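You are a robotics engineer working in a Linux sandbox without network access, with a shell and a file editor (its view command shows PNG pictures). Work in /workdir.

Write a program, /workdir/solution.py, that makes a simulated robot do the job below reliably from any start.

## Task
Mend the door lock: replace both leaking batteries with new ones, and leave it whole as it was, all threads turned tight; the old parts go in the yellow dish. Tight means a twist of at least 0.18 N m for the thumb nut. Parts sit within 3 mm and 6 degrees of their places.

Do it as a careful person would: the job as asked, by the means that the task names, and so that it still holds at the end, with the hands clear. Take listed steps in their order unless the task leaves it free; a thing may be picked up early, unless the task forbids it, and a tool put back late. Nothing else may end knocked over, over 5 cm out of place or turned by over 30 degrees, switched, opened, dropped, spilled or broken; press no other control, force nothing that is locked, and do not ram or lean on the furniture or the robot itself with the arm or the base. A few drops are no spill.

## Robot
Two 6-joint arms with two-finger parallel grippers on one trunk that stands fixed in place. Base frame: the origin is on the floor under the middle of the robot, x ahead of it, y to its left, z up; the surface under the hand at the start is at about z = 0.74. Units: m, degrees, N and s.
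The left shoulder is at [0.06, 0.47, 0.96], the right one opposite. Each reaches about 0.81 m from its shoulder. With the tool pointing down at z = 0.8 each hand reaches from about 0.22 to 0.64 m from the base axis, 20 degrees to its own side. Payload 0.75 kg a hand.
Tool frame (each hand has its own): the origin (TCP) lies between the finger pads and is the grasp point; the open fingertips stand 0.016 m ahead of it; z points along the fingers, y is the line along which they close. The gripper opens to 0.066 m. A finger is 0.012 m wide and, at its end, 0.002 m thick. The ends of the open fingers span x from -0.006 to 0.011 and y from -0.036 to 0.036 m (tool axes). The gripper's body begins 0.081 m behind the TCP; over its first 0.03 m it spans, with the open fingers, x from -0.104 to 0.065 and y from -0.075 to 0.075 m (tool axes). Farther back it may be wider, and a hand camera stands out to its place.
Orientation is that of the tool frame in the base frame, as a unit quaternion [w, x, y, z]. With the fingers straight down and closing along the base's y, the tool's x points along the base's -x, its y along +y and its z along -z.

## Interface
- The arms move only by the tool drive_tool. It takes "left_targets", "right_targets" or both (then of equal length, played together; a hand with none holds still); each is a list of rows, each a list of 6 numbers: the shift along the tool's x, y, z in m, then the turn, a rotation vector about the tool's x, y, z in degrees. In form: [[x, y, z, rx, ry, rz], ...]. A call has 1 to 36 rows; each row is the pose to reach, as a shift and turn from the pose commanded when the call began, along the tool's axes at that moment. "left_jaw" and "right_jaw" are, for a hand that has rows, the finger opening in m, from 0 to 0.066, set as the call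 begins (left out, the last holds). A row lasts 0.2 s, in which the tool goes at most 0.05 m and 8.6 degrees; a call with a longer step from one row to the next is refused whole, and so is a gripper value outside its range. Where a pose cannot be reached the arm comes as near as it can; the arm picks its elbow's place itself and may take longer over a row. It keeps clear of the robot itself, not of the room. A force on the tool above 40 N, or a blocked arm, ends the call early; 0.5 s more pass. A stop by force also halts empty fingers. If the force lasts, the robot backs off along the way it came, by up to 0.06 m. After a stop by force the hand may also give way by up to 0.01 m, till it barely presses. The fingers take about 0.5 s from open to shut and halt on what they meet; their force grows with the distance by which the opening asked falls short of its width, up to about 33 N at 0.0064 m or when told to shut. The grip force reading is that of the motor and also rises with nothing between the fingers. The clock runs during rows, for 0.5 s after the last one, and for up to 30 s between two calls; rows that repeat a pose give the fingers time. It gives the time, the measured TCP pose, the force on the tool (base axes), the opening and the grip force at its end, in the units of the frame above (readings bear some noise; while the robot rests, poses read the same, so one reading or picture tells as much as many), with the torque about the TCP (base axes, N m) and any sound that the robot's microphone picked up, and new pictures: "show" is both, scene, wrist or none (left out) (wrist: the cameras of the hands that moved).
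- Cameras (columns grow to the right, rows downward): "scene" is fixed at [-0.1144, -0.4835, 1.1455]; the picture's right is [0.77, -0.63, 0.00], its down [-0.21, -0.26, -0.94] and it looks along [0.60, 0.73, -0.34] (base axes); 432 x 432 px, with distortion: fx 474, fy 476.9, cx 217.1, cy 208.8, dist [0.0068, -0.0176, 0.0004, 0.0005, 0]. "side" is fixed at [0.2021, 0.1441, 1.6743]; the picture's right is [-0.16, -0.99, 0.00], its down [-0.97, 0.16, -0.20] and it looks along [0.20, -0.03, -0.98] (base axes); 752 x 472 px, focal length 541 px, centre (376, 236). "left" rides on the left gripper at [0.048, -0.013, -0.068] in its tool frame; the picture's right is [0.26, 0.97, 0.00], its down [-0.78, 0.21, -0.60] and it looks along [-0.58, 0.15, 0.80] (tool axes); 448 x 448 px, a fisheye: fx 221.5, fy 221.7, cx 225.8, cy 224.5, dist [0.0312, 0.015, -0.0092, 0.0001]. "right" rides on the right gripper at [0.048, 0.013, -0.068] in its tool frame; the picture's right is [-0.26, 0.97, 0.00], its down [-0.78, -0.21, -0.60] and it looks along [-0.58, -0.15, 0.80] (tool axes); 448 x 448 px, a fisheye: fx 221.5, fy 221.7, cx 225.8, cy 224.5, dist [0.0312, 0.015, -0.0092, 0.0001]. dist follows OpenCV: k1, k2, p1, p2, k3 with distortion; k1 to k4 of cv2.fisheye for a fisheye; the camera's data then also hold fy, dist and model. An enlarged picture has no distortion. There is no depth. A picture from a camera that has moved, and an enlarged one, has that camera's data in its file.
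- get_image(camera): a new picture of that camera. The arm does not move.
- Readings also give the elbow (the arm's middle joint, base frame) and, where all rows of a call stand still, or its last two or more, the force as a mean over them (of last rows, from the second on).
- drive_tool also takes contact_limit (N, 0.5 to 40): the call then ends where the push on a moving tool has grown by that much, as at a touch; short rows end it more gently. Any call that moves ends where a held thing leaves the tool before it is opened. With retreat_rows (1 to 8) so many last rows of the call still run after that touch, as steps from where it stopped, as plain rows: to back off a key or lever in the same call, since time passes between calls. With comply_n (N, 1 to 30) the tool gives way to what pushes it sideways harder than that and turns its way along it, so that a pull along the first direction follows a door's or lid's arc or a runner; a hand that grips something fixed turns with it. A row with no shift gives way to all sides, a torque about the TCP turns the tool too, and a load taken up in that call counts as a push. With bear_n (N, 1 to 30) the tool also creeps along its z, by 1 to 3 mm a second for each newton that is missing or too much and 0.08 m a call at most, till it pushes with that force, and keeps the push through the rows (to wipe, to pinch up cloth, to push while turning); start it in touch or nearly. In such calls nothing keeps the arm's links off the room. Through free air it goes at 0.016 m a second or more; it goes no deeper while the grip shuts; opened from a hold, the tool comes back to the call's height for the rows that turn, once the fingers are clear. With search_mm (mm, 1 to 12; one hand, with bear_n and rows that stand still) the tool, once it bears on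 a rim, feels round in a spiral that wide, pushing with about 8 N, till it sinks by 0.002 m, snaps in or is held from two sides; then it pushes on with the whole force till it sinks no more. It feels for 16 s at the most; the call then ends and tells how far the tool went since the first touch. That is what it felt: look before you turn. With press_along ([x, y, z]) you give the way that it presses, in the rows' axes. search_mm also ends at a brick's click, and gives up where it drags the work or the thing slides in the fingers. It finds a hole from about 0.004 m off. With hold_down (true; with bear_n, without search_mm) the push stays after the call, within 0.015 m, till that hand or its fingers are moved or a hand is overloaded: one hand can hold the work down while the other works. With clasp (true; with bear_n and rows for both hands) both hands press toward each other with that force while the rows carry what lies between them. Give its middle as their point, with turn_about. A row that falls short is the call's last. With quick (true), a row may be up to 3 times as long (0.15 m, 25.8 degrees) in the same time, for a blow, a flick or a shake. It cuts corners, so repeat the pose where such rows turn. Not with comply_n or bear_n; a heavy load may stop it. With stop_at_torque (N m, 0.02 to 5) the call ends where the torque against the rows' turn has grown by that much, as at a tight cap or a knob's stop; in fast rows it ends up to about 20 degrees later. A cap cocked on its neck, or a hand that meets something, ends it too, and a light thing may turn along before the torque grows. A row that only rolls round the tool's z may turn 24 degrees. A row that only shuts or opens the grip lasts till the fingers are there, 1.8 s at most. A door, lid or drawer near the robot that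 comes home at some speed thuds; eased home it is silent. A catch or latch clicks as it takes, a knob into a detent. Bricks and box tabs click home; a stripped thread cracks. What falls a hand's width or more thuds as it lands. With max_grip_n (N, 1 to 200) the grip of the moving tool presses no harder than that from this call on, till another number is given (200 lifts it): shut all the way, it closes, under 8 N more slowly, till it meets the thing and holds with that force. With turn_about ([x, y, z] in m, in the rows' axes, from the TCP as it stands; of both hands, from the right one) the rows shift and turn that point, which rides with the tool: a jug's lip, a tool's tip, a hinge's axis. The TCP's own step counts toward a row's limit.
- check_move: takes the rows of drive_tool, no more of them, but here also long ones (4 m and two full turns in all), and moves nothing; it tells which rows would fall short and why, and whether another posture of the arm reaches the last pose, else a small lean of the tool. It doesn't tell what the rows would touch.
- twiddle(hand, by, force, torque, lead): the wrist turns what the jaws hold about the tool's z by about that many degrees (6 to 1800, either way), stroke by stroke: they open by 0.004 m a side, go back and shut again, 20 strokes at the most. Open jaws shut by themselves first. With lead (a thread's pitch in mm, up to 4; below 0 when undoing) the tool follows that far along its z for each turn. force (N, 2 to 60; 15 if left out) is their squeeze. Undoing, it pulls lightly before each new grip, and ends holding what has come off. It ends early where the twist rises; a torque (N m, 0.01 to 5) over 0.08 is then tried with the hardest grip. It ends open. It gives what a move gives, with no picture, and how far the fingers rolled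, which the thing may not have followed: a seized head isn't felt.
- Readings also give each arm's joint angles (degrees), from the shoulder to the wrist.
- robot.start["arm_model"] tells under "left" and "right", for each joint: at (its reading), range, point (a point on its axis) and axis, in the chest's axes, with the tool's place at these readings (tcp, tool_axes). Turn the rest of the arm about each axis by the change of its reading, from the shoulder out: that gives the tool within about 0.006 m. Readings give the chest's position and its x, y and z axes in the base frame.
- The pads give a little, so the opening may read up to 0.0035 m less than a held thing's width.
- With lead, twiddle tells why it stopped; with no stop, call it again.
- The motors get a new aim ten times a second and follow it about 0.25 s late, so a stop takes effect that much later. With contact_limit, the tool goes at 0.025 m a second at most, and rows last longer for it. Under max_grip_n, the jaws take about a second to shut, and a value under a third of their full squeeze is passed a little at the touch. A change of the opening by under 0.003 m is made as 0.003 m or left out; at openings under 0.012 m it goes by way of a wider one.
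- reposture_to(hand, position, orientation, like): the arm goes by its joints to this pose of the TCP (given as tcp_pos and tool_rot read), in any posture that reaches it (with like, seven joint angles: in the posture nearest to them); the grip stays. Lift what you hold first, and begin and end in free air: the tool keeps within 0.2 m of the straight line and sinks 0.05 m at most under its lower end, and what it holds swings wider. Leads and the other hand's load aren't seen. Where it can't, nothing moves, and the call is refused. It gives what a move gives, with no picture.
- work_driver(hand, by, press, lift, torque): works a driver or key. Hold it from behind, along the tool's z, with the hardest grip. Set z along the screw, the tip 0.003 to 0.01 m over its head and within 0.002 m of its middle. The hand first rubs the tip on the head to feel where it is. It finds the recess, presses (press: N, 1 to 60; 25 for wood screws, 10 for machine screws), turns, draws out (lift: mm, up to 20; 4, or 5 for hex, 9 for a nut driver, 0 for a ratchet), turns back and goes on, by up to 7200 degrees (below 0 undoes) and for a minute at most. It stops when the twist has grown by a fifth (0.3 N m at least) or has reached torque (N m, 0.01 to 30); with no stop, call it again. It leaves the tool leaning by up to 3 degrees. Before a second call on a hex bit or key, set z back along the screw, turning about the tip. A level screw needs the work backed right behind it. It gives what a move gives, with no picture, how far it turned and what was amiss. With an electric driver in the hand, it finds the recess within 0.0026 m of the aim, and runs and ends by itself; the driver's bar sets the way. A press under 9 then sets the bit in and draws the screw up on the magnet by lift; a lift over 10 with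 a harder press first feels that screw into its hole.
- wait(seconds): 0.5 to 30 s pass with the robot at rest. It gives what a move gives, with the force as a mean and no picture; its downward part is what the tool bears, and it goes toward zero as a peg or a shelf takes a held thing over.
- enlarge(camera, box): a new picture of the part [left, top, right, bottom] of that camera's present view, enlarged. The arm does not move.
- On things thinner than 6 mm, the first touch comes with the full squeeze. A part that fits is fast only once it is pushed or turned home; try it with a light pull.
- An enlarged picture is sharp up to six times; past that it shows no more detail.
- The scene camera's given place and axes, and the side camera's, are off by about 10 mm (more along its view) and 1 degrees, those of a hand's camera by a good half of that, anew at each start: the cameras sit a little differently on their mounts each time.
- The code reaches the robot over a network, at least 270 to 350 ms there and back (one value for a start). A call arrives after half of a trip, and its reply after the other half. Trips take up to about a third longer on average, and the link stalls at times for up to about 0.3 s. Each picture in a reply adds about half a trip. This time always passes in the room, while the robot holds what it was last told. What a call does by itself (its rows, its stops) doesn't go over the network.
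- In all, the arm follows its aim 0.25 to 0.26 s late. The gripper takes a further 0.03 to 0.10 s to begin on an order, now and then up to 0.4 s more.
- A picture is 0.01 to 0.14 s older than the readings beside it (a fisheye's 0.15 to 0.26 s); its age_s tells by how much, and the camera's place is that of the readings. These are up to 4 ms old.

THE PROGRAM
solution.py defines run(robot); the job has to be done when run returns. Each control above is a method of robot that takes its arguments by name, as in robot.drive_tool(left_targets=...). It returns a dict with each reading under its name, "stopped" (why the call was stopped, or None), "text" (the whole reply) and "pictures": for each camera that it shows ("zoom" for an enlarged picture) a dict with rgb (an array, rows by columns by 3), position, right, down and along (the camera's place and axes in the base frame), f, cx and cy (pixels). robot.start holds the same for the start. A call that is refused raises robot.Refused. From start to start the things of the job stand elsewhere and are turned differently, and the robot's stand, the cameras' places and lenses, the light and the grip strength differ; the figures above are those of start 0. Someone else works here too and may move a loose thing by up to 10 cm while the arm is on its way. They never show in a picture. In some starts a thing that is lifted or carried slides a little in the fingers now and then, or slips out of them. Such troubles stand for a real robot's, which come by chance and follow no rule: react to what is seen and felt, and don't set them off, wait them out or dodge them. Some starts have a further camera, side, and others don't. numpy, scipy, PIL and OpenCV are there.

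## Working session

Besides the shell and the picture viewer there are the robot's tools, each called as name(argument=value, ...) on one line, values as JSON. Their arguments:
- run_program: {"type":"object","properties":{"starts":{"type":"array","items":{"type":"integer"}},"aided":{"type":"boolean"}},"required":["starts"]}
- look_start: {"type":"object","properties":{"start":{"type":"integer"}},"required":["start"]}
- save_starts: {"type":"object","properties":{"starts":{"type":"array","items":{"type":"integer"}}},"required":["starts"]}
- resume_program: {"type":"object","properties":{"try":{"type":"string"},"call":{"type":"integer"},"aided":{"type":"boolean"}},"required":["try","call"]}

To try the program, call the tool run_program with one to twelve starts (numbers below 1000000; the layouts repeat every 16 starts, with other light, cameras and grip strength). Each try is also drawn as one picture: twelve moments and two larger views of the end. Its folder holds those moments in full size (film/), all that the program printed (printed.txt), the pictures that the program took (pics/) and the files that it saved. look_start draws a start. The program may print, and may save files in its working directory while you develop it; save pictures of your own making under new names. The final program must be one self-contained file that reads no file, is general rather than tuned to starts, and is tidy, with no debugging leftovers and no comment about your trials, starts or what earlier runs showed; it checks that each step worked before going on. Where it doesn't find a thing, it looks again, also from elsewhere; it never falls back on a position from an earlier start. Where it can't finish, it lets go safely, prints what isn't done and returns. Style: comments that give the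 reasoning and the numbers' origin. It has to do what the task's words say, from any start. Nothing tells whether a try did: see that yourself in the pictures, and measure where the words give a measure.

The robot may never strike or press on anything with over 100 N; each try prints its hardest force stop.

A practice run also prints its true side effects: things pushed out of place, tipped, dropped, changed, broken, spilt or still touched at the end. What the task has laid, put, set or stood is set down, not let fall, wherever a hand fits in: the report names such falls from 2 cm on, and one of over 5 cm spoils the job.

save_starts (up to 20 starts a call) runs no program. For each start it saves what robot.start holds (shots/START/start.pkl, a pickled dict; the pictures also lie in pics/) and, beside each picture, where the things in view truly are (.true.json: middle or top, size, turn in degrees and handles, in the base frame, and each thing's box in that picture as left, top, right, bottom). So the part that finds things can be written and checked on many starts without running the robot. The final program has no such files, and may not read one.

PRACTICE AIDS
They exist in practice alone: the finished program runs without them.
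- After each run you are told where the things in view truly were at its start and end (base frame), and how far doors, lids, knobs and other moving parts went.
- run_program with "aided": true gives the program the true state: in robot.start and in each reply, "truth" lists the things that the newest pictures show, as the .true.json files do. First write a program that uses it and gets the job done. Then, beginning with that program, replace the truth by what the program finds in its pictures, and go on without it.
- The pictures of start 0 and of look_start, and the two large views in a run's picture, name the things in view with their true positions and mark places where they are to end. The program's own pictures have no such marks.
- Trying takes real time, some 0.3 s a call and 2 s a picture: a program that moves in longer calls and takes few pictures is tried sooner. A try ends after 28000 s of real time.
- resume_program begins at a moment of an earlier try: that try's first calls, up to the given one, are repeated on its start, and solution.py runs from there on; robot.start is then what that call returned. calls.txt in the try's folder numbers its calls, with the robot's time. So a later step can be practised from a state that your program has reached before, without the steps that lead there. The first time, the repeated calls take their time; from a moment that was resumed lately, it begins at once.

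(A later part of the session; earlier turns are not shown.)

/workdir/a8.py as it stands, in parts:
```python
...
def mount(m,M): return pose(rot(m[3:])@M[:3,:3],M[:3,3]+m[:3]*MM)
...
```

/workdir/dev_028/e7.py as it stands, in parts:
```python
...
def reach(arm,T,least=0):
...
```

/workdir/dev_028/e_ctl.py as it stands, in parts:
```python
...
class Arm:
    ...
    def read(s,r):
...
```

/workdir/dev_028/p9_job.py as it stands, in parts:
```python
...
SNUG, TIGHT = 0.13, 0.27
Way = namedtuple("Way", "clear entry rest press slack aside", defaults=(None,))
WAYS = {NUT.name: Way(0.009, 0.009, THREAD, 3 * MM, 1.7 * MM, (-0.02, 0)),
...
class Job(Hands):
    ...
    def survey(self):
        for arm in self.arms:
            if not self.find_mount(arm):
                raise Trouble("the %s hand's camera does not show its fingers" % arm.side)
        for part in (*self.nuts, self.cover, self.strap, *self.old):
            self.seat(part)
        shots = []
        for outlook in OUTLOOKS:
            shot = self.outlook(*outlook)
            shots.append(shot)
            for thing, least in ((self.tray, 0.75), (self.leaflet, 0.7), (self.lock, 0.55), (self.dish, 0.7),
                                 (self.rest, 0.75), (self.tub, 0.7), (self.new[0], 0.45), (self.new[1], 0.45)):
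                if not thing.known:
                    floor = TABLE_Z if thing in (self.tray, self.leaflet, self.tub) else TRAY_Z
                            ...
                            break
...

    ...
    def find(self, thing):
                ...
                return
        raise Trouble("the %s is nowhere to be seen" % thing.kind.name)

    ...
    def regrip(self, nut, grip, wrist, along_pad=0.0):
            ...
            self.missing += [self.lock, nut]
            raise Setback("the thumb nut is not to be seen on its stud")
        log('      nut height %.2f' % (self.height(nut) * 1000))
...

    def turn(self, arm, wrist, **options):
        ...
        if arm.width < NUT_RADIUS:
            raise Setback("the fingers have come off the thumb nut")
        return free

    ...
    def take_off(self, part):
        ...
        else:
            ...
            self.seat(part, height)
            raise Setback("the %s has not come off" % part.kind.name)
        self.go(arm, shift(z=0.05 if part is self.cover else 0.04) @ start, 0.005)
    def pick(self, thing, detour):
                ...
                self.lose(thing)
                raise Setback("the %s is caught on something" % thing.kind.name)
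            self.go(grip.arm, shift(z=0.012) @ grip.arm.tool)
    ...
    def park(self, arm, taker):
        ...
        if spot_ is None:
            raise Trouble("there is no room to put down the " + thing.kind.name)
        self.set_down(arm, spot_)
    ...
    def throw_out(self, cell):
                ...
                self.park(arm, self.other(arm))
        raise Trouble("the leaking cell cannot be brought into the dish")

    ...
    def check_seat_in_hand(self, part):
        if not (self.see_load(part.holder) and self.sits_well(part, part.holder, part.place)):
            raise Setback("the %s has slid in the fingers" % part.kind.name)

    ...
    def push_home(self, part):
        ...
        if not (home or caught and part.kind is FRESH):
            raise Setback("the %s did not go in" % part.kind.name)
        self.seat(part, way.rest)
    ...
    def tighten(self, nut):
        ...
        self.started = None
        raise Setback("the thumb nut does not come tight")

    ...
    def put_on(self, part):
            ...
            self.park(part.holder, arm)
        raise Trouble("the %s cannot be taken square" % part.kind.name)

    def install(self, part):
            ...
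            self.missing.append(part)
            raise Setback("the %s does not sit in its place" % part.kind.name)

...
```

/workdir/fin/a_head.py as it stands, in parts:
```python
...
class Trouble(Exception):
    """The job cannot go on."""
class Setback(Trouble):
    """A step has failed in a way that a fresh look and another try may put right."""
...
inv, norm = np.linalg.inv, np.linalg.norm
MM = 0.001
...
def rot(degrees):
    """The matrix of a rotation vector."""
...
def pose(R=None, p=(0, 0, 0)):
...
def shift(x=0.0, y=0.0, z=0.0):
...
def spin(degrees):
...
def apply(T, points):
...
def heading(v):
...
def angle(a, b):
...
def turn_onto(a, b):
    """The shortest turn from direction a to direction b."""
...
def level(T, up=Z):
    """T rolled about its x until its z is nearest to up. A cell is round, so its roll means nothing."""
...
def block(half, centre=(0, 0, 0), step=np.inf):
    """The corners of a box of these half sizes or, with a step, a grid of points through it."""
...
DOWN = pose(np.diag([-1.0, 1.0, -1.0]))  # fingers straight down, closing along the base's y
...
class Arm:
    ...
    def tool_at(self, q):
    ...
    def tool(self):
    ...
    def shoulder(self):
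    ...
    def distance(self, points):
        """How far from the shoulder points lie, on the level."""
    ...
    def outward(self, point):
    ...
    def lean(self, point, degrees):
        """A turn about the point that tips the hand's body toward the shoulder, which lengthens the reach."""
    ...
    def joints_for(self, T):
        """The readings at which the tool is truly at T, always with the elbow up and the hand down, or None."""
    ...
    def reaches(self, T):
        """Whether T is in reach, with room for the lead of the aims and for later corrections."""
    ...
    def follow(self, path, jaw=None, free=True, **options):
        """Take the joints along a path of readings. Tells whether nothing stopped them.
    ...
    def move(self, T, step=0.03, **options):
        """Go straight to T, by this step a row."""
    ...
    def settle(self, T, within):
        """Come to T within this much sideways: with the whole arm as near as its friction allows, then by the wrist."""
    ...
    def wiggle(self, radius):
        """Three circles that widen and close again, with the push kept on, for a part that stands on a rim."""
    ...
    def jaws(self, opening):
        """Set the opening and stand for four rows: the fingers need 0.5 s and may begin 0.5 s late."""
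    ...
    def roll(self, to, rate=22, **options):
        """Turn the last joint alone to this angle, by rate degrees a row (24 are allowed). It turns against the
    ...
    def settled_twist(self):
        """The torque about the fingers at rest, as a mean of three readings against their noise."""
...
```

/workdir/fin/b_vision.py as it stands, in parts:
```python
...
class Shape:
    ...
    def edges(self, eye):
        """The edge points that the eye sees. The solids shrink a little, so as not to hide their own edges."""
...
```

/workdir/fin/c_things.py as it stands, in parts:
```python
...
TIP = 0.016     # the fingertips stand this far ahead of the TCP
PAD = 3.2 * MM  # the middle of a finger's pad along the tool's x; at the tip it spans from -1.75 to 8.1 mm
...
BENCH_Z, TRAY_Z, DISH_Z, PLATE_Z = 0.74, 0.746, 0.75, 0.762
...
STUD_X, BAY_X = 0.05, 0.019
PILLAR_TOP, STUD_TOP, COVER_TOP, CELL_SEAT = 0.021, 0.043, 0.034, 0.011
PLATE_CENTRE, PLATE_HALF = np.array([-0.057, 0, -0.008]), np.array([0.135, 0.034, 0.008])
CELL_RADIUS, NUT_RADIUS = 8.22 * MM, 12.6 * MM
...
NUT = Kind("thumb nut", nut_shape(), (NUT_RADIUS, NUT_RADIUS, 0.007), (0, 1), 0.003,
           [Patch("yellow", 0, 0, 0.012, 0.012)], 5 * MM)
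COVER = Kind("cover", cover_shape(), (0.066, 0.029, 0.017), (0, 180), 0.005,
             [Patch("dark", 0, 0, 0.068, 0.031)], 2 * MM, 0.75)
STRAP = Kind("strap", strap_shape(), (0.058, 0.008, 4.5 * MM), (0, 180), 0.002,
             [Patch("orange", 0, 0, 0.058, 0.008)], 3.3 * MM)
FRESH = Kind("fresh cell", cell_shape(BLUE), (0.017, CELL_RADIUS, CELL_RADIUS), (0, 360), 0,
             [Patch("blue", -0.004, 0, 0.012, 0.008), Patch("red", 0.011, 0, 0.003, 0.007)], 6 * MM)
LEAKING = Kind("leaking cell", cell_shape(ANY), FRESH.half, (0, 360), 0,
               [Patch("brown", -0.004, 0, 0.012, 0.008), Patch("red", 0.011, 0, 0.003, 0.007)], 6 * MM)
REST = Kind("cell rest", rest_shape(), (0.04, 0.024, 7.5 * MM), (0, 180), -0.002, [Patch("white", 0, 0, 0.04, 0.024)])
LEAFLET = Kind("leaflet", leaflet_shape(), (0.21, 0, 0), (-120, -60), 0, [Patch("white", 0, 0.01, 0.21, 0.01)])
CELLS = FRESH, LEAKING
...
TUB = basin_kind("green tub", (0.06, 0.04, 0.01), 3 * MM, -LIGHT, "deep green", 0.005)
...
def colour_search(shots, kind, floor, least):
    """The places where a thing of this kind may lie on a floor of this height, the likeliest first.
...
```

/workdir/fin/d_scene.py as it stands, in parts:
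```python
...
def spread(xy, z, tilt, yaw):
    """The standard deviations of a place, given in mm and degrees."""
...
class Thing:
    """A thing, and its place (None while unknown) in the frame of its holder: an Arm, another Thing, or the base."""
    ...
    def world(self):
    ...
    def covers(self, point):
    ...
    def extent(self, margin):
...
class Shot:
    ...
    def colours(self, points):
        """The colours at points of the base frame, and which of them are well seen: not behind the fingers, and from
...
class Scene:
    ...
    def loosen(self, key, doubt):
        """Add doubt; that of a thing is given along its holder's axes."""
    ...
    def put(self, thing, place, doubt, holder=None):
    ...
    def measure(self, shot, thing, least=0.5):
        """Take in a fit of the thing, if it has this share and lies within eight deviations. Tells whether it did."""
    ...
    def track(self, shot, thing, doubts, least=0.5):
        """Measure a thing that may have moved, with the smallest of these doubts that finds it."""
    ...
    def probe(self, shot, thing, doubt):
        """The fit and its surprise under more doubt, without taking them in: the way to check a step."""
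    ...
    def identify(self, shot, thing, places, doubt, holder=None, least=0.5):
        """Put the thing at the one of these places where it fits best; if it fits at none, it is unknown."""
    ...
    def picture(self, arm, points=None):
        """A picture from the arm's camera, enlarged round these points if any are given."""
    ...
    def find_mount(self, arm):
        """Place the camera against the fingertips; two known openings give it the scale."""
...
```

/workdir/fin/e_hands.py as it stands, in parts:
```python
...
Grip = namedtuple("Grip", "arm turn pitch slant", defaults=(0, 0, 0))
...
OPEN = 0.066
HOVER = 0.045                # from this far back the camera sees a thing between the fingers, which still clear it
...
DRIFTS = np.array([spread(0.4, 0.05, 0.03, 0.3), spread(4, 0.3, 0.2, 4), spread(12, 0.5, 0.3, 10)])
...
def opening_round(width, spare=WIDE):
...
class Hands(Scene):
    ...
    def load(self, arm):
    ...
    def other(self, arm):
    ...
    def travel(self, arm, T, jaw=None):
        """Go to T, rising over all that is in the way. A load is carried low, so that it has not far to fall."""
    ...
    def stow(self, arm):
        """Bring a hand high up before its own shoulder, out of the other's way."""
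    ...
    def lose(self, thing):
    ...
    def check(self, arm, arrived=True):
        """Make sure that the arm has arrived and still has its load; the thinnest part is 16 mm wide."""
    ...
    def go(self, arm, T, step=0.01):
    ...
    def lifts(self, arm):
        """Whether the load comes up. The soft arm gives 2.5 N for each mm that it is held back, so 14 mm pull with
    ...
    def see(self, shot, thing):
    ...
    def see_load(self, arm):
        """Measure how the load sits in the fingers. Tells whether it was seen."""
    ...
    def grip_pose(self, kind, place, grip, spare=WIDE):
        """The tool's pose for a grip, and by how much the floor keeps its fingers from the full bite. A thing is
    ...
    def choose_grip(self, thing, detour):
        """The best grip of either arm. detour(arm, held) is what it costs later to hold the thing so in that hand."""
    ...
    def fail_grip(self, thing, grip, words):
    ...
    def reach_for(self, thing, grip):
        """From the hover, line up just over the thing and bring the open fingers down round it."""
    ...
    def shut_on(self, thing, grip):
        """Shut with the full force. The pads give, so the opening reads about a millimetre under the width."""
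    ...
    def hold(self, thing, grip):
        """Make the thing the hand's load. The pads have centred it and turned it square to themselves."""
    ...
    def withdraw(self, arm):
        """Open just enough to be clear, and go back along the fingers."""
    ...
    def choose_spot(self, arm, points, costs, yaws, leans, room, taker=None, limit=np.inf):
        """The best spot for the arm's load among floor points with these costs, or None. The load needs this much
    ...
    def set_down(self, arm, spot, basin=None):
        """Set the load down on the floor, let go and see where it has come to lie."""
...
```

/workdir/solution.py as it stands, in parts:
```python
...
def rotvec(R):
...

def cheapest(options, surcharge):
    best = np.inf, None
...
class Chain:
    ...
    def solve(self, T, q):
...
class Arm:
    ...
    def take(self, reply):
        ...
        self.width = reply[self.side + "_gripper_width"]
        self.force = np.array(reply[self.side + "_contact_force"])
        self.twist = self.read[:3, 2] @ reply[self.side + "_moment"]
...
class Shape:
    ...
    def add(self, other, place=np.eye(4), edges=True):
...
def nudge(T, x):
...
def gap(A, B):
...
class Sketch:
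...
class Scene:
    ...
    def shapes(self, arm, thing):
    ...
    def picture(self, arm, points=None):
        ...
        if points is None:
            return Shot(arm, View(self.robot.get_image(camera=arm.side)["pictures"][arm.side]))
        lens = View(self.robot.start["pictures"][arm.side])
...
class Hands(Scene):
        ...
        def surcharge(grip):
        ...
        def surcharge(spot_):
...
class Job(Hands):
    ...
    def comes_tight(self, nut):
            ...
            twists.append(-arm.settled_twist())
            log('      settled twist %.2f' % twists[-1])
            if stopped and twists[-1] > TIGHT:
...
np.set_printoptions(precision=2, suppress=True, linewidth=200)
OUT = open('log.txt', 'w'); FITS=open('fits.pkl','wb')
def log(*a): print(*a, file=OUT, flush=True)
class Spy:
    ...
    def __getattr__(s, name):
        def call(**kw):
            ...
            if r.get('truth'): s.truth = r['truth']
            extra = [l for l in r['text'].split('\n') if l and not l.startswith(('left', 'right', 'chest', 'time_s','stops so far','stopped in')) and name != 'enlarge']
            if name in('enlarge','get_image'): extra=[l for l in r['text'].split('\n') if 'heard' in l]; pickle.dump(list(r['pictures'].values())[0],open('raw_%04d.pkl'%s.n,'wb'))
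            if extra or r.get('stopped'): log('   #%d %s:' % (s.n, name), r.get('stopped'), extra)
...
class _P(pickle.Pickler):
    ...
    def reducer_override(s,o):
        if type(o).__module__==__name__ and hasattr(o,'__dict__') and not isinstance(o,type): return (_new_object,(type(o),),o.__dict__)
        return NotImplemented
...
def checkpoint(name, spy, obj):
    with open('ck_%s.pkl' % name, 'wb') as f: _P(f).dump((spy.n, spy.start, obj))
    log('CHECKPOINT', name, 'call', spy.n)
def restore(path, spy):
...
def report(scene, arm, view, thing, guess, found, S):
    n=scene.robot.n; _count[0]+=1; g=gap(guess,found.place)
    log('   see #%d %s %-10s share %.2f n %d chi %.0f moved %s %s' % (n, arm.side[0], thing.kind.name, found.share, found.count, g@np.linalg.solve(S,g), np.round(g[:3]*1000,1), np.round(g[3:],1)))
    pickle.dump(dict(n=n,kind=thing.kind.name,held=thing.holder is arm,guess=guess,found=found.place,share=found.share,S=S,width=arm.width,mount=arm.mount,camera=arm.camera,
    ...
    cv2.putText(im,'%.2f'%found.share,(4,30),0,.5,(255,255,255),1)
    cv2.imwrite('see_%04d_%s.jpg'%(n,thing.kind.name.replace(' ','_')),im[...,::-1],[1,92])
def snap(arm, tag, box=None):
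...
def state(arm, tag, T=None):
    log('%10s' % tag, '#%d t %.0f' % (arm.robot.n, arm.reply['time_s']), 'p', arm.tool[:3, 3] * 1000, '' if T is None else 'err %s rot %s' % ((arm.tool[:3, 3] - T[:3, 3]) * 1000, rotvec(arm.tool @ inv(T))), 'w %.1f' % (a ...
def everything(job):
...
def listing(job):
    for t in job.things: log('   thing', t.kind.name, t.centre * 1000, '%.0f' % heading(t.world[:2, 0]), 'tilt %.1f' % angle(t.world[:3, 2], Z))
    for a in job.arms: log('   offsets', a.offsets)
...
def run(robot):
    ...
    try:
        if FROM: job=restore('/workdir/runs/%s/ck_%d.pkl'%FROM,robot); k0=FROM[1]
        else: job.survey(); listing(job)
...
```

```bash
cd /workdir/fin && cat > f_job.py <<'E'
# ---------------------------------------------------------------------------------------------------------------------
# The job
# ---------------------------------------------------------------------------------------------------------------------

# Where to look from: arm, TCP, lean. From this height the five views overlap and take in all the bench in reach.
OUTLOOKS = [(0, (0.36, 0.06, 1.0), 0), (0, (0.38, 0.28, 1.0), 0), (0, (0.50, 0.14, 1.0), 15),
            (1, (0.36, -0.14, 1.0), 0), (1, (0.50, -0.08, 1.0), 15)]

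STROKE = 160                  # a stroke runs between -160 and 160, short of the wrist's 180 degrees
RISE = MM * 2 * STROKE / 360  # what a nut rises in a stroke, at a pitch of 1 mm
THREAD = 5.3 * MM             # how far over its seat a nut leaves the thread

# Twists in N m. A nut that runs free reads under SNUG. The task asks for 0.18, and the wrist's friction makes the
# reading up to 0.08 too high, so TIGHT is asked of one reading, and STEADY of a mean of several.
SNUG, TIGHT, STEADY = 0.13, 0.27, 0.24

# How a part goes on, in heights over its seat.
# clear: where it passes over the studs
# entry: where it first meets them, or the clips
# rest: where it comes to lie (a nut on top of its thread)
# press: how far under that it is aimed, for 2.5 N a mm; a cell has to be pressed into its clips
# slack: how far over rest it still counts as home, within the task's 3 mm
# aside: for a part that hides the lock from the camera, the hand's shift (x, y toward the camera) that shows it
Way = namedtuple("Way", "clear entry rest press slack aside", defaults=(None,))
WAYS = {NUT.name: Way(0.009, 0.009, THREAD, 3 * MM, 1.7 * MM, (-0.02, 0)),
        COVER.name: Way(STUD_TOP, 0.012, 0, 3 * MM, 2 * MM, (0, -0.085)),
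        STRAP.name: Way(0.022, 0.022, 0, 3 * MM, 2 * MM),
        FRESH.name: Way(0.036, 0.018, 0, 7 * MM, 2.4 * MM)}


class Job(Hands):
    """The steps of the repair. Each begins from wherever its part is now, so after a setback it is simply run again."""

    def __init__(self, robot):
        super().__init__(robot)
        self.leaflet, self.rest, self.tub = Thing(LEAFLET), Thing(REST), Thing(TUB)
        self.cover, self.strap = Thing(COVER), Thing(STRAP)
        self.nuts, self.old, self.new = ([Thing(kind), Thing(kind)] for kind in (NUT, LEAKING, FRESH))
        self.started = None  # the nut that has been started on its thread
        self.seats = {self.cover: shift(z=COVER_TOP / 2), self.strap: shift(z=PILLAR_TOP + 4.5 * MM)}
        for side, nut, old, new in zip((1, -1), self.nuts, self.old, self.new):
            self.seats[nut] = shift(side * STUD_X, 0, COVER_TOP + 7 * MM)
            self.seats[old] = self.seats[new] = shift(-side * BAY_X, 0, CELL_SEAT) @ spin(90)  # red end to the plus

    def nearest_arm(self, thing):
        return min(self.arms, key=lambda arm: arm.distance(thing.centre))

    @property
    def worker(self):
        """The arm that works on the lock. The other one only fetches and takes away what this one cannot reach."""
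        return self.nearest_arm(self.lock)

    def seat(self, part, height=0.0):
        """Note the part as sitting on the lock, with the play in mm and degrees that its holes or clips leave it."""
        play = 0.1 if part.kind is NUT else 0.6
        self.put(part, shift(z=height) @ self.seats[part], spread(play, 0.2, 0.2, play), self.lock)

    def off_seat(self, part, place):
        """How a place lies from the part's seat: the distance sideways, and the height."""
        x, y, z = apply(inv(self.lock.place @ self.seats[part]), place[:3, 3])
        return np.hypot(x, y), z

    def height(self, part):
        return self.off_seat(part, part.world)[1]

    def over_lock(self, point):
        if not self.lock.known:
            return False
        return (np.abs(apply(inv(self.lock.place), point) - PLATE_CENTRE)[:2] < PLATE_HALF[:2] + 0.012).all()

    # Finding ---------------------------------------------------------------------------------------------------------

    def outlook(self, side, point, lean):
        arm, point = self.arms[side], np.array(point)
        self.stow(self.other(arm))
        self.travel(arm, arm.lean(point, lean) @ shift(*point) @ DOWN, OPEN)
        return self.picture(arm)

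    def taken(self, thing, point):
        """Whether the thing's twin is known to lie there. No two of them come within 14 mm, middle to middle."""
        twins = [other for other in self.things if other is not thing and other.kind.half == thing.kind.half]
        return any(norm(point - twin.centre) < 0.014 for twin in twins)

    def candidates(self, shots, thing, least, floor):
        """Where the thing's colours show, but not in the leaflet's drawings, nor at the lock's height beside it."""
        for place in colour_search(shots, thing.kind, floor, least):
            point = place[:3, 3]
            drawn = thing is not self.leaflet and self.leaflet.known and apply(inv(self.leaflet.place), point)[1] > 0.01
            if not drawn and not self.taken(thing, point) and (floor <= TRAY_Z or self.over_lock(point)):
                yield place

    def confirm(self, shot, thing, place):
        """Check a candidate by its edges. Colours give a place to about a centimetre, and a part that has fallen may
        lie askew on something. The leaflet is only to be kept clear of, so its colour is enough."""
        if thing is self.leaflet:
            self.put(thing, place, spread(10, 1, 0.1, 2))
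            return True
        if thing is self.lock:  # its two nuts do not tell which end is which
            return self.identify(shot, thing, [place, place @ spin(180)], spread(8, 0.7, 0.1, 3))
        if thing not in self.seats:
            return self.identify(shot, thing, [place], spread(10, 0.7, 0.1, 3 if thing is self.tray else 5))
        raised = place[2, 3] - thing.kind.half[2] > DISH_Z
        found = self.identify(shot, thing, [place], spread(8, 12 if raised else 4, 8, 12), least=0.6)
        if found and self.taken(thing, thing.centre):
            thing.place = None
        return thing.known

    def survey(self):
        """Calibrate both cameras and look over the bench. Seeing the same things from several postures also gives
        the joint offsets. What is not found is searched for again before the first part is touched."""
        for arm in self.arms:
            if not self.find_mount(arm):
                self.stow(arm)  # for another background
                raise Setback("the %s hand's camera does not show its fingers" % arm.side)
        for part in (*self.nuts, self.cover, self.strap, *self.old):
            self.seat(part)
        # The least score of each thing's colours: small things blur more, and so score less.
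        wanted = [(self.tray, 0.75), (self.leaflet, 0.7), (self.lock, 0.55), (self.dish, 0.7),
                  (self.rest, 0.75), (self.tub, 0.7), (self.new[0], 0.45), (self.new[1], 0.45)]
        shots = []
        for outlook in OUTLOOKS:
            shots.append(self.outlook(*outlook))
            for thing, least in wanted:
                if not thing.known:
                    self.discover(shots, thing, least)
                elif thing is not self.leaflet:
                    self.measure(shots[-1], thing)
        self.missing = [thing for thing in (self.tray, self.lock, self.dish, *self.new) if not thing.known]

    def discover(self, shots, thing, least):
        """Tray and leaflet are too large for one picture; any other thing has to lie wholly in the last one."""
        shot, large = shots[-1], thing in (self.tray, self.leaflet)
        floor = BENCH_Z if large or thing is self.tub else TRAY_Z
        for place in self.candidates(shots if large else [shot], thing, least, floor):
            in_view = large or shot.colours(block(thing.kind.half[0] * (X + Y), place[:3, 3]))[1].all()
            if in_view and self.confirm(shot, thing, place):
                return

    def outlooks_over(self, thing):
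        """Outlooks on a thing's last place: from above, then lower from either side."""
        arm = self.nearest_arm(thing)
        out = arm.outward(thing.centre)
        points = [thing.centre * [1, 1, 0] - back * out + aside * np.cross(Z, out) + height * Z
                  for back, aside, height in ((0.06, 0, 0.97), (0.03, 0.07, 0.92), (0.03, -0.07, 0.92))]
        return [(self.arms.index(arm), point, 15) for point in points
                if arm.reaches(arm.lean(point, 15) @ shift(*point) @ DOWN)]

    def find(self, thing):
        """Look for a thing that has been moved or dropped: round its last place, then over the whole bench."""
        last, near = (thing.world, self.outlooks_over(thing)) if thing.known else (None, [])
        thing.place = thing.holder = None
        for i, outlook in enumerate(near + OUTLOOKS):
            shot = self.outlook(*outlook)
            if (i < len(near) and self.found_on_seat(shot.arm, thing, last) or self.found_by_colour(shot, thing)
                    or i < len(near) and self.found_by_outline(shot, thing, last)):
                if thing in (self.cover, self.strap) and last is not None and thing.world[:3, 0] @ last[:3, 0] < 0:
                    thing.place = thing.place @ spin(180)  # both ends look alike, so the smaller turn is the likelier
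                return
        raise Trouble("the %s is nowhere to be seen" % thing.kind.name)

    def found_on_seat(self, arm, thing, last):
        """A part that was lost over its seat has most likely stayed there, perhaps some millimetres high."""
        if thing not in self.seats or not self.lock.known or self.off_seat(thing, last)[0] > 0.01:
            return False
        shot = self.picture(arm, self.lock.extent(0.015))
        self.track(shot, self.lock, DRIFTS)
        return self.identify(shot, thing, [self.seats[thing]], spread(0.5, 3, 1, 1), self.lock, 0.6)

    def found_by_colour(self, shot, thing):
        """A part may lie on the cover, on the plate or in the tray. Faint candidates count too, and get a close look."""
        floors = ([PLATE_Z + COVER_TOP, PLATE_Z] if thing in self.seats else []) + [TRAY_Z]
        for floor in floors:
            for place in self.candidates([shot], thing, 0.3, floor):
                around = apply(place, block(np.array(thing.kind.half) + 0.03))
                if self.confirm(self.picture(shot.arm, around) if thing in self.seats else shot, thing, place):
                    return True
        return False

    def found_by_outline(self, shot, thing, last):
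        """The bare lock and the black cover have little colour. Their outlines are tried at the last place, and then
        on a grid that, with the doubt round each point, covers the 10 cm by which someone may move a thing."""
        if thing not in (self.lock, self.cover):
            return False
        lying = shift(*last[:2, 3], TRAY_Z + thing.kind.half[2]) @ spin(heading(last[:2, 0]))
        around = [shift(*step) @ lying for step in block((0.09, 0.09, 0), step=0.031)]
        doubt = spread(12, 0.7, 0.1, 10) if thing is self.lock else spread(12, 8, 6, 10)
        return (self.identify(shot, thing, [lying], doubt, least=0.75)
                or self.identify(shot, thing, around, doubt, least=0.6))

    def look_at_lock(self, arm):
        """The lock lies loose and creeps as it is worked on, so it is measured before every touch."""
        shot = self.picture(arm, self.lock.extent(0.015))
        self.see(shot, self.lock)
        return shot

    # Taking off ------------------------------------------------------------------------------------------------------

    def fetch(self, thing, detour):
        """Bring the open fingers round a thing and give the grip. A loose thing is seen twice on the way down, first
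        with its neighbours, whose known places correct the arm's offsets in this posture."""
        mounted = thing.holder is self.lock
        for back in ((HOVER,) if mounted else (0.08, HOVER)):
            grip = self.choose_grip(thing, detour)
            arm = grip.arm
            self.stow(self.other(arm))
            hover = self.grip_pose(thing.kind, thing.world, grip)[0] @ shift(z=-back)
            self.travel(arm, hover, OPEN if thing is self.cover else 0.05)
            if mounted:
                shot = self.look_at_lock(arm)
            else:
                shot = self.picture(arm, thing.extent(0.06 if back > HOVER else 0.02))
            for neighbour in (self.tray, self.rest, self.dish):
                if neighbour.known and back > HOVER:
                    self.track(shot, neighbour, DRIFTS[:2], 0.6)
            if not self.track(shot, thing, DRIFTS * (0.3 if mounted else 1)):
                self.missing.append(thing)
                self.fail_grip(thing, grip, "there is no sign of the %s")
        self.reach_for(thing, grip)
        return grip

    def regrip(self, nut, grip, wrist, along_pad=0.0):
        """Let go of a nut on its stud, roll the wrist back to this angle, see how high the nut is, and take it again.
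        The hand is centred anew each time, as off the axis a stroke would drag the lock round."""
        arm = grip.arm
        arm.jaws(opening_round(2 * NUT_RADIUS))
        arm.roll(wrist)
        shot = self.picture(arm, self.lock.extent(0.015))
        found = self.track(shot, self.lock, DRIFTS)
        self.loosen(nut, spread(0, 0.5, 0, 0))
        if not (found and self.track(shot, nut, 0.3 * DRIFTS)):
            self.missing += [self.lock, nut]
            raise Setback("the thumb nut is not to be seen on its stud")
        upright = turn_onto(arm.tool[:3, 2], -Z) @ arm.tool[:3, :3]
        arm.settle(pose(upright, self.grip_pose(NUT, nut.world, grip)[0][:3, 3]) @ shift(-along_pad), 0.8 * MM)
        self.shut_on(nut, grip)

    @staticmethod
    def turn(arm, wrist, **options):
        """Turn a gripped nut; a growing wrist angle undoes it. Tells whether it went all the way."""
        free = arm.roll(wrist, **options)
        if arm.width < NUT_RADIUS:
            raise Setback("the fingers have come off the thumb nut")
        return free

    def unscrew(self, nut, grip):
        """As many strokes as the thread needs and about one to spare, on which the nut only rides on its stud. A tight
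        nut is broken loose slowly. After that, a twist of 0.2 N m means that it has jammed, and is not forced."""
        arm = grip.arm
        for _ in range(max(2, int((THREAD - self.height(nut)) / RISE + 1.6))):
            self.regrip(nut, grip, -STROKE)
            if self.height(nut) < 0.5 * MM:
                self.turn(arm, 24 - STROKE, rate=3)
            self.turn(arm, STROKE, stop_at_torque=0.2)
            nut.place = shift(z=np.clip(THREAD - self.height(nut), 0, RISE)) @ nut.place

    def lever(self, cell):
        """Pulled straight up, a clipped cell would lift the lock. Tipped about one end, which holds the lock down, it
        leaves its clips a pair at a time. The end is the one that leans the hand toward its shoulder."""
        arm, body = cell.holder, level(cell.world)
        end = -np.sign(body[:3, 0] @ arm.outward(cell.centre))
        pivot, start = body @ shift(end * 0.015), arm.tool
        for degrees, lift in ((8, 3 * MM), (20, 4 * MM), (20, 8 * MM)):
            T = shift(z=lift) @ pivot @ pose(rot([0, end * degrees, 0])) @ inv(pivot) @ start
            self.check(arm, arm.move(T, 0.002, free=False))

    def comes_free(self, part):
        """Whether the part comes up and the lock stays behind. The cover hides the lock, but it only lies on it."""
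        arm = part.holder
        if not self.lifts(arm):
            return False
        if part is self.cover:
            return True
        self.go(arm, shift(z=0.008) @ arm.tool, 0.003)
        lock, moved = self.probe(self.picture(arm, self.lock.extent(0.015)), self.lock, spread(2, 2, 0.2, 1))
        return not lock.count or lock.share > 0.45 and moved[2] < 5 * MM

    def prefer_worker(self, arm, held):
        return 3 * (arm is not self.worker)

    def take_off(self, part):
        """Take a part off the lock and straight up, until it is clear of the studs."""
        grip = self.fetch(part, self.prefer_worker)
        arm = grip.arm
        if part.kind is NUT:
            self.unscrew(part, grip)
        else:
            self.shut_on(part, grip)
        height, start = self.height(part), arm.tool
        self.hold(part, grip)
        if part.kind in CELLS:
            self.lever(part)
        if not self.comes_free(part):
            self.go(arm, start, 0.003)
            self.seat(part, height)
            raise Setback("the %s has not come off" % part.kind.name)
        self.go(arm, shift(z=0.05 if part is self.cover else 0.04) @ start, 0.005)

    def pick(self, thing, detour):
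        """Get the thing into a hand, wherever it is. Tells whether it is seen there."""
        if thing.holder is self.lock:
            self.take_off(thing)
        elif not isinstance(thing.holder, Arm):
            grip = self.fetch(thing, detour)
            self.shut_on(thing, grip)
            self.hold(thing, grip)
            if not self.lifts(grip.arm):
                self.lose(thing)
                raise Setback("the %s is caught on something" % thing.kind.name)
            self.go(grip.arm, shift(z=0.012) @ grip.arm.tool)
        self.stow(self.other(thing.holder))
        return self.see_load(thing.holder)

    def park(self, arm, taker):
        """Set the load down on a free spot near by, in the tray if there is room, and within the taker's reach."""
        thing = self.load(arm)
        points = block((0.16, 0.36, 0), (0.39, 0.1, 0), 0.0125)
        points[:, 2] = [self.floor(point) for point in points]
        points = points[points[:, 2] < DISH_Z]
        costs = 10 * norm((points - thing.centre)[:, :2], axis=1) + 3 * (points[:, 2] < TRAY_Z)
        costs += 60 * (taker.distance(points) - 0.55).clip(0)
        for cell in self.new:  # a hand that leans to take a fresh cell needs 15 cm round it
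            if cell.known and cell.holder is None:
                costs += 25 * (0.15 - norm((points - cell.centre)[:, :2], axis=1)).clip(0)
        if thing.kind in CELLS:
            spot = self.choose_spot(arm, points, costs, range(0, 360, 30), (0, 10), 0.012, taker)
        else:
            # Where both arms reach is kept free for passing cells over, and long parts lie square to the tray.
            costs += 15 * (0.72 - self.other(arm).distance(points)).clip(0)
            yaws = list(heading(self.tray.place[:2, 0]) + np.arange(0, 360, 90))
            yaws += [heading(thing.world[:2, 0])] * (thing.kind is NUT)
            spot = self.choose_spot(arm, points, costs, yaws, (0,), 0.012)
        if spot is None:
            raise Trouble("there is no room to put down the " + thing.kind.name)
        self.set_down(arm, spot)

    def lay_aside(self, part):
        if part.holder or self.over_lock(part.centre):
            self.pick(part, self.prefer_worker)
            self.park(part.holder, self.worker)

    def throw_out(self, cell):
        """Lay a leaking cell in the dish. An arm that reaches it only at a stretch would drag the dish, so it puts
        the cell down for the other one; each such round makes it less choosy."""
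        for round_ in range(5):
            if not cell.holder and self.dish.covers(cell.centre):
                self.put(cell, inv(self.dish.place) @ cell.place, spread(2, 0.5, 1, 5), self.dish)
                return
            self.pick(cell, lambda arm, held: 3 * (arm is not self.nearest_arm(self.dish)))
            arm = cell.holder
            points = apply(self.dish.place, block((0.04, 0.024, 0), (0, 0, -8.5 * MM), 0.008))  # on its floor
            costs = 10 * norm(points - self.dish.centre, axis=1)
            yaws = heading(self.dish.place[:2, 0]) + np.arange(0, 360, 15)
            spot = self.choose_spot(arm, points, costs, yaws, range(0, 26, 5), 0.006, limit=4 + 6 * round_)
            if spot:
                self.set_down(arm, spot, self.dish)
            else:
                self.park(arm, self.other(arm))
        raise Trouble("the leaking cell cannot be brought into the dish")

    # Putting on ------------------------------------------------------------------------------------------------------

    def seat_pose(self, part, height):
        """The tool's pose at which the part in its fingers is this high over its seat."""
        return self.lock.place @ shift(z=height) @ self.seats[part] @ inv(part.place)

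    def sits_well(self, part, arm, held):
        """Whether a part that is held so can be put on. A nut has to be on the tool's axis to be turned. The fingers
        round a cell have to go between the clips, which leave them 4 mm at either side."""
        if arm is not self.worker:
            return False
        if part.kind is NUT:
            return angle(held[:3, 2], -Z) < 4 and abs(held[0, 3]) < 2 * MM
        held = level(held, -Z)
        pad = apply(inv(held), [PAD, 0, TIP - part.kind.bite])
        central = part.kind is not FRESH or abs(pad[0]) < 2 * MM and abs(held[1, 0]) < 0.3
        return central and angle(held[:3, 2], -Z) < 11 and arm.reaches(self.lock.place @ self.seats[part] @ inv(held))

    def check_seat_in_hand(self, part):
        if not (self.see_load(part.holder) and self.sits_well(part, part.holder, part.place)):
            raise Setback("the %s has slid in the fingers" % part.kind.name)

    def line_up(self, part):
        """Bring the part to 4 mm over its entry. Part and lock are measured by the same camera from nearly the same
        posture, so that the arm's errors cancel."""
        arm, way = part.holder, WAYS[part.kind.name]
        if part.kind is NUT:
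            # A nut may go on at any angle: with the wrist at 60 degrees, 220 are left to start the thread.
            upright = arm.joints_for(shift(*(self.lock.place @ self.seats[part])[:3, 3]) @ DOWN)
            if upright is None:
                raise Trouble("the stud is out of reach")
            turn = inv(arm.tool_at(np.r_[upright[:5], 60])) @ self.seat_pose(part, 0)
            part.place = part.place @ spin(-heading(turn[:2, 0]))
        aside = shift(*way.aside * np.sign(arm.mount[:2, 3])) if way.aside else np.eye(4)
        self.travel(arm, self.seat_pose(part, way.clear + 0.013) @ aside)
        self.check_seat_in_hand(part)
        self.look_at_lock(arm)
        arm.settle(self.seat_pose(part, way.clear + 0.012), 1.5 * MM)
        arm.settle(self.seat_pose(part, way.entry + 4 * MM), 0.8 * MM)
        self.check_seat_in_hand(part)
        if not way.aside:
            self.look_at_lock(arm)
        arm.settle(self.seat_pose(part, way.entry + 4 * MM), 0.5 * MM)

    def push_home(self, part):
        """Go down by 8 mm at a time, which is 20 N if the part is stuck. Where it stalls, the push grows and a part
        that goes over the studs is wiggled. A cell is home when its clips snap or it is down to its seat."""
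        arm, way = part.holder, WAYS[part.kind.name]
        stalls, snapped = 0, False
        while stalls < 3:
            before = self.height(part)
            depth = max(before - 8 * MM, way.rest - way.press) - stalls * 2 * MM
            arm.move(self.seat_pose(part, depth), 0.002, free=False)
            stalled = before - self.height(part) < 2 * MM
            if stalled and part.kind is not FRESH and self.height(part) > way.rest + way.slack:
                arm.wiggle((3 + stalls) * MM)
            self.check(arm)
            sideways, height = self.off_seat(part, part.world)
            astray = sideways > 3.5 * MM  # more than a hole's radius: it has slid down beside the stud
            home = height < way.rest + way.slack and not astray
            snapped = snapped or part.kind is FRESH and "snap" in arm.reply["text"]
            if astray or home and (snapped or part.kind is not FRESH):
                break
            stalls += stalled
        if not (home or snapped):
            raise Setback("the %s did not go in" % part.kind.name)
        self.seat(part, way.rest)
        if part.kind is NUT:
            self.started = part
            self.turn(arm, -STROKE, rate=12)  # with the push still on, so that the thread catches
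        arm.follow([arm.q])  # takes the push off

    def put_on(self, part):
        """A part that the other arm has fetched, or that sits badly in the fingers, is put down and taken anew."""
        def detour(arm, held):
            return 2.5 * (not self.sits_well(part, arm, held)) + (arm is not self.worker)

        for _ in range(4):
            if self.pick(part, detour) and self.sits_well(part, part.holder, part.place):
                self.line_up(part)
                self.push_home(part)
                return
            self.park(part.holder, self.worker)
        raise Trouble("the %s cannot be taken square" % part.kind.name)

    def tighten(self, nut):
        """Run the nut down: six strokes do it, and twice as many are allowed. While it is still high it is pressed on
        its thread, and for the last two strokes the wrist slows, as a stop takes effect 0.25 s late."""
        arm = self.worker
        for _ in range(12):
            self.regrip(nut, Grip(arm), STROKE)
            height = self.height(nut)
            if height > THREAD - 1.5 * MM:
                arm.move(shift(z=-3 * MM) @ arm.tool, free=False)
            free = self.turn(arm, -STROKE, rate=22 if height > 2 * RISE else 6, stop_at_torque=SNUG)
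            arm.follow([arm.q])
            if free:
                nut.place = shift(z=-np.clip(height, 0, RISE)) @ nut.place
            elif self.comes_tight(nut):
                return
        self.started = None
        raise Setback("the thumb nut does not come tight")

    def comes_tight(self, nut):
        """Turn a snug nut tight and measure the twist at rest. On the tool's axis the nut is near the pads' edge and
        would roll off it, so it is taken 2.5 mm nearer their middle. The twist rises by 0.011 N m a degree: slow rows
        keep the overshoot small, and each further step adds 0.03 N m."""
        arm, twists = self.worker, []
        self.regrip(nut, Grip(arm), STROKE, 2.5 * MM)
        stopped = not self.turn(arm, STROKE - 60, rate=3, stop_at_torque=TIGHT)
        for _ in range(6):
            self.turn(arm, arm.aim[5] - 2.5, rate=1)
            twists.append(-arm.settled_twist())
            if stopped and twists[-1] > TIGHT:
                return True
        return np.mean(twists[2:]) > STEADY

    def install(self, part):
        """Put a part on, let go, and check in a picture that it sits within the task's 3 mm and 6 degrees."""
        arm = self.worker
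        if part is self.started and part.holder is self.lock:
            self.fetch(part, lambda other, held: 0 if other is arm else np.inf)
        else:
            self.put_on(part)
        if part.kind is NUT:
            self.tighten(part)
        self.withdraw(arm)
        self.seat(part)
        arm.jaws(OPEN)
        found, off = self.probe(self.look_at_lock(arm), part, spread(0.5, 2, 2, 1))
        if found.share < 0.55 or off[2] > 2.5 * MM or norm(off[3:5]) > 5:
            self.started = None
            self.missing.append(part)
            raise Setback("the %s does not sit in its place" % part.kind.name)

    # The whole -------------------------------------------------------------------------------------------------------

    def steps(self):
        """The job in its order, each step with the words for it."""
        stages = [("take off a", self.lay_aside, self.nuts),
                  ("take off the", self.lay_aside, (self.cover, self.strap)),
                  ("put in the dish a", self.throw_out, self.old),
                  ("put in a", self.install, self.new),
                  ("put on the", self.install, (self.strap, self.cover)),
                  ("put on and tighten a", self.install, self.nuts)]
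        return [("find the things on the bench", self.survey)] + [
            (words + " " + part.kind.name, partial(step, part)) for words, step, parts in stages for part in parts]

    def recover(self):
        """Get the hands up from among the things, the tallest of which ends at z = 0.81, and find what is missing."""
        for arm in self.arms:
            if arm.tool[2, 3] < 0.85:
                if self.load(arm):
                    self.go(arm, shift(z=0.03) @ arm.tool)
                else:
                    self.withdraw(arm)
        while self.missing:
            self.find(self.missing[0])
            self.missing.pop(0)

    def persist(self, step):
        for attempt in range(8):
            try:
                if attempt or self.missing:
                    self.recover()
                return step()
            except Setback as setback:
                print("Trying again, as %s." % setback)
        raise Trouble("one step has failed eight times")

    def leave(self, arm):
        """Free the hand and stow it. A load is parked or, failing that, lowered until it touches, and let go there."""
        faults = Trouble, self.robot.Refused
        with suppress(*faults):
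            if self.load(arm):
                self.go(arm, shift(z=0.03) @ arm.tool)
                self.park(arm, arm)
        with suppress(*faults):
            if self.load(arm):
                arm.move(shift(z=TRAY_Z + TIP - arm.tool[2, 3]) @ arm.tool, 0.005, contact_limit=12)
                self.load(arm).place = None
            if arm.tool[2, 3] < 0.85:
                self.withdraw(arm)
        with suppress(*faults):
            self.stow(arm)


def run(robot):
    job = Job(robot)
    steps = job.steps()
    try:
        while steps:
            job.persist(steps[0][1])
            steps.pop(0)
        print("Both cells are changed, the old ones lie in the dish, and the lock is closed with its nuts tight.")
    except (Trouble, robot.Refused, np.linalg.LinAlgError) as reason:
        print("Stopped, as %s. Not done: %s." % (reason, "; ".join(words for words, _ in steps)))
    finally:
        for arm in job.arms:
            job.leave(arm)
E
cat a_head.py b_vision.py c_things.py d_scene.py e_hands.py f_job.py > ../final.py; cd ..; python3 -m py_compile final.py; wc final.py; awk 'length>120{print FILENAME": "FNR": "length}' fin/*.py; python3 -m pyflakes final.py 2>&1 | head
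```

```text
  1969  13359 101314 final.py
fin/f_job.py: 170: 121
python3.13: No module named pyflakes
```

```bash
cd /workdir && cat > fe.py <<'E'
import glob
def sub(a,b):
    hits=[f for f in glob.glob('/workdir/fin/[a-f]_*.py') if a in open(f).read()]
    assert len(hits)==1,(hits,a); s=open(hits[0]).read(); assert s.count(a)==1,('many',a); open(hits[0],'w').write(s.replace(a,b))
E
python3 - <<'E'
from fe import sub
sub('''        for round_ in range(5):
            if not cell.holder and self.dish.covers(cell.centre):
                self.put(cell, inv(self.dish.place) @ cell.place, spread(2, 0.5, 1, 5), self.dish)
                return
            self.pick(''','''        for limit in (4, 10, 16, np.inf):
            if self.in_dish(cell):
                break
            self.pick(''')
sub("0.006, limit=4 + 6 * round_)","0.006, limit=limit)")
sub('''        raise Trouble("the leaking cell cannot be brought into the dish")
''','''        if not self.in_dish(cell):
            raise Trouble("the leaking cell cannot be brought into the dish")
        self.put(cell, inv(self.dish.place) @ cell.place, spread(2, 0.5, 1, 5), self.dish)  # it goes where the dish goes
''')
sub('''    def throw_out(self, cell):''','''    def in_dish(self, cell):
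        return cell.holder is None and self.dish.covers(cell.centre)

    def throw_out(self, cell):''')
sub('''"""A part may lie on the cover, on the plate or in the tray. Faint candidates count too, and get a close look."""''','''"""A part may lie on the cover, on the plate or in the tray. Faint candidates too get a close look."""''')
E
cat > fin/hooks2.py <<'E'


# ---- development hooks ----
import pickle, os, sys, time, copyreg
np.set_printoptions(precision=2, suppress=True, linewidth=200)
OUT = open('log.txt', 'w'); FITS=open('fits.pkl','wb')
def log(*a): print(*a, file=OUT, flush=True)
_print=print
def print(*a, **k):
    _print(*a, **k)
    if not k: _print('PRINT', *a, file=OUT, flush=True)
class Spy:
    def __init__(s, robot, n=0):
        s.robot = robot; s.start = robot.start; s.Refused = robot.Refused; s.n = n; s.truth = robot.start.get('truth')
    def __getattr__(s, name):
        def call(**kw):
            s.n += 1
            r = getattr(s.robot, name)(**kw)
            if r.get('truth'): s.truth = r['truth']
            extra = [l for l in r['text'].split('\n') if l and not l.startswith(('left', 'right', 'chest', 'time_s','stops so far','stopped in')) and name != 'enlarge']
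            if name in('enlarge','get_image'): extra=[l for l in r['text'].split('\n') if 'heard' in l]; pickle.dump(list(r['pictures'].values())[0],open('raw_%04d.pkl'%s.n,'wb'))
            if extra or r.get('stopped'): log('   #%d %s:' % (s.n, name), r.get('stopped'), extra)
            return r
        return call
class _P(pickle.Pickler):
    def persistent_id(s,o):
        if isinstance(o,Spy): return ('spy',)
        if isinstance(o,type) and globals().get(o.__name__) is o and o.__module__==__name__: return ('name',o.__name__)
        if type(o).__name__=='Kind':
            if o.name=='fingers': return ('name','NUT')
            for k in ('LOCK','NUT','COVER','STRAP','FRESH','LEAKING','DISH','TRAY','REST','TUB','LEAFLET'):
                if globals()[k] is o: return ('name',k)
    def reducer_override(s,o):
        if type(o).__module__==__name__ and hasattr(o,'__dict__') and not isinstance(o,type): return (copyreg._reconstructor,(type(o),object,None),o.__dict__)
        return NotImplemented
def checkpoint(name, spy, obj):
    with open('ck_%s.pkl' % name, 'wb') as f: _P(f).dump((spy.n, spy.start, obj))
    log('CHECKPOINT', name, 'call', spy.n)
def restore(path, spy):
    class U(pickle.Unpickler):
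        def persistent_load(s,p): return spy if p[0]=='spy' else globals()[p[1]]
    spy.n, spy.start, obj = U(open(path,'rb')).load()
    return obj
def report(scene, arm, view, thing, guess, found, S):
    n=scene.robot.n; g=gap(guess,found.place)
    if not found.count: return
    log('   see #%d %s %-10s share %.2f n %d chi %.0f moved %s %s' % (n, arm.side[0], thing.kind.name, found.share, found.count, g@np.linalg.solve(S,g), np.round(g[:3]*1000,1), np.round(g[3:],1)))
    pickle.dump(dict(n=n,kind=thing.kind.name,held=thing.holder is arm,guess=guess,found=found.place,share=found.share,S=S,width=arm.width,mount=arm.mount,camera=arm.camera,
        parts=[(o.kind.name,o.place) for o in scene.things if o.holder is thing],others=[(o.kind.name,o.world) for o in scene.things if o.holder is not thing and o is not thing]),FITS); FITS.flush()
    im=np.clip((view.image/255.)**.75*255,0,255).astype('u1'); shape,b=scene.shapes(arm,thing)
    for u in Sketch(view,shape,found.place,b).pixels: cv2.circle(im,tuple(np.round(u).astype(int)),0,(0,255,0),-1)
    cv2.putText(im,'%.2f'%found.share,(4,30),0,.5,(255,255,255),1)
    cv2.imwrite('see_%04d_%s.jpg'%(n,thing.kind.name.replace(' ','_')),im[...,::-1],[1,92])
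def state(arm, tag, T=None):
    log('%10s' % tag, arm.side[0], '#%d t %.0f' % (arm.robot.n, arm.reply['time_s']), 'p', (arm.tool[:3, 3] * 1000).round(1), '' if T is None else 'err %s rot %s' % (((arm.tool[:3, 3] - T[:3, 3]) * 1000).round(1), rotvec(arm.tool @ inv(T)).round(1)), 'w %.1f' % (arm.width * 1000), 'F', arm.reply[arm.side+'_contact_force'], 'q6 %.0f' % arm.q[5])
def listing(job):
    for t in job.things: log('   thing', t.kind.name, t.centre * 1000, '%.0f' % heading(t.world[:2, 0]), 'tilt %.1f' % angle(t.world[:3, 2], Z))
    for a in job.arms: log('   offsets', a.offsets, 'mount', a.mount[:3,3]*1000)
def after(cls, name):
    def deco(f):
        old=getattr(cls,name)
        def new(*a,**k):
            r=old(*a,**k); f(r,*a,**k); return r
        new.__name__=name
        setattr(cls,name,new)
    return deco
@after(Scene,'match')
def _(r,s,shot,thing): report(s,shot.arm,shot.view,thing,r[0].place@inv(nudge(np.eye(4),r[1])),r[0],r[2])
@after(Scene,'probe')
def _(r,s,shot,thing,doubt): log('      probe',thing.kind.name,'seated' if thing.holder is s.lock else '','%.2f'%r[0].share,(r[1][:3]*1000).round(1),r[1][3:].round(1),'obj %.0f'%(r[1]@r[0].information@r[1]))
@after(Arm,'settle')
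def _(r,a,T,w): state(a,'settle',T)
@after(Arm,'lower')
def _(r,a,T): state(a,'lower %s'%r,T)
@after(Arm,'move')
def _(r,a,T,step=0,**k):
    if k.get('free') is False: state(a,'push',T)
@after(Arm,'wiggle')
def _(r,a,w): state(a,'WIGGLE')
@after(Arm,'roll')
def _(r,a,to,**k):
    if a.width<0.03: state(a,'turn %s'%r)
@after(Arm,'settled_twist')
def _(r,a): log('      settled twist %.2f'%-r)
@after(Hands,'shut_on')
def _(r,s,t,g): state(g.arm,'shut h%.1f'%(1000*s.height(t)) if t.holder is s.lock else 'shut')
@after(Hands,'lifts')
def _(r,s,a): state(a,'lifts %s'%r)
@after(Job,'find')
def _(r,s,t): log('   FOUND',t.kind.name,t.centre*1000,t.holder and t.holder.kind.name)
_cheapest=cheapest
def cheapest(options,surcharge,limit=np.inf):
    r=_cheapest(options,surcharge,limit)
    log('   cheapest', None if r is None else '%.2f'%(next(c for c,o in options if o is r)+surcharge(r)), [o.side if isinstance(o, Arm) else np.round(o,3).tolist() for o in r or ()])
    return r
_colour_search=colour_search
def colour_search(shots,kind,floor,least):
    r=_colour_search(shots,kind,floor,least)
    if r: log('   spots',kind.name,[(p[:3,3]*1000).round().tolist()+[round(heading(p[:2,0]))] for p in r[:4]])
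    return r
_persist=Job.persist
def persist(job,step):
    k=job.k=getattr(job,'k',-2)+1
    if k>=0: checkpoint(k,job.robot,job)
    if k==0: listing(job)
    log('STEP',k,job.steps()[k+1][0])
    _persist(job,step)
    if k==11: listing(job); log('DONE')
Job.persist=persist
_run=run
def run(robot):
    spy=Spy(robot)
    if FROM:
        job=restore('/workdir/runs/%s/ck_%d.pkl'%FROM,spy); job.k=FROM[1]-1; job.started=getattr(job,'started',None)
        for words,step in job.steps()[FROM[1]+1:TO+2]: job.persist(step)
        for arm in job.arms: job.leave(arm)
    else: _run(spy)
FROM=None; TO=11
E
cat > mk2.sh <<'E'
#!/bin/bash
# mk2.sh clean | dev [extra.py ...]
cd /workdir; cat fin/[a-f]_*.py > final.py
if [ "$1" = clean ]; then cp final.py solution.py; else shift; cat final.py fin/hooks2.py "$@" > solution.py; fi
python3 -m py_compile solution.py; awk 'length>120{print FILENAME": "FNR": "length}' fin/[a-f]_*.py
E
chmod +x mk2.sh; ./mk2.sh dev
cat > undefined.py <<'E'
import ast,builtins,sys,re
src=open('final.py').read(); t=ast.parse(src)
defined=set(dir(builtins)); used={}
for n in ast.walk(t):
    if isinstance(n,(ast.FunctionDef,ast.ClassDef)): defined.add(n.name)
    elif isinstance(n,ast.arg): defined.add(n.arg)
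    elif isinstance(n,ast.Name):
        if isinstance(n.ctx,ast.Store): defined.add(n.id)
        else: used[n.id]=n.lineno
    elif isinstance(n,ast.alias): defined.add(n.asname or n.name)
    elif isinstance(n,ast.ExceptHandler) and n.name: defined.add(n.name)
print('undefined',{k:v for k,v in used.items() if k not in defined})
attrs={n.attr for n in ast.walk(t) if isinstance(n,ast.Attribute)}
print('unused',[d for d in defined-set(dir(builtins)) if d not in used and d not in attrs])
own={n.attr for n in ast.walk(t) if isinstance(n,ast.Attribute) and isinstance(n.ctx,ast.Store)}|defined
print('foreign attrs',sorted({n.attr for n in ast.walk(t) if isinstance(n,ast.Attribute) and not (isinstance(n.value,ast.Name) and n.value.id in('np','cv2'))}-own))
E
python3 undefined.py
```

```text
fin/f_job.py: 362: 121
undefined {}
unused ['run', '_']
foreign attrs ['LinAlgError', 'Refused', '_make', '_replace', 'append', 'argmax', 'as_matrix', 'as_rotvec', 'astype', 'bite', 'cholesky', 'copy', 'count', 'crisp', 'default_rng', 'drive_tool', 'enlarge', 'entry', 'extend', 'from_matrix', 'from_quat', 'from_rotvec', 'get', 'get_image', 'index', 'items', 'join', 'lstsq', 'mean', 'patches', 'permutation', 'pitch', 'pop', 'press', 'ravel', 'reduceat', 'reshape', 'tolist', 'wait']
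```

```bash
cd /workdir && python3 - <<'E'
from fe import sub
sub('''        self.put(cell, inv(self.dish.place) @ cell.place, spread(2, 0.5, 1, 5), self.dish)  # it goes where the dish goes
''','''        self.put(cell, inv(self.dish.place) @ cell.place, spread(2, 0.5, 1, 5), self.dish)  # it moves with the dish
''')
E
./mk2.sh dev
```

```text
(no output)
```

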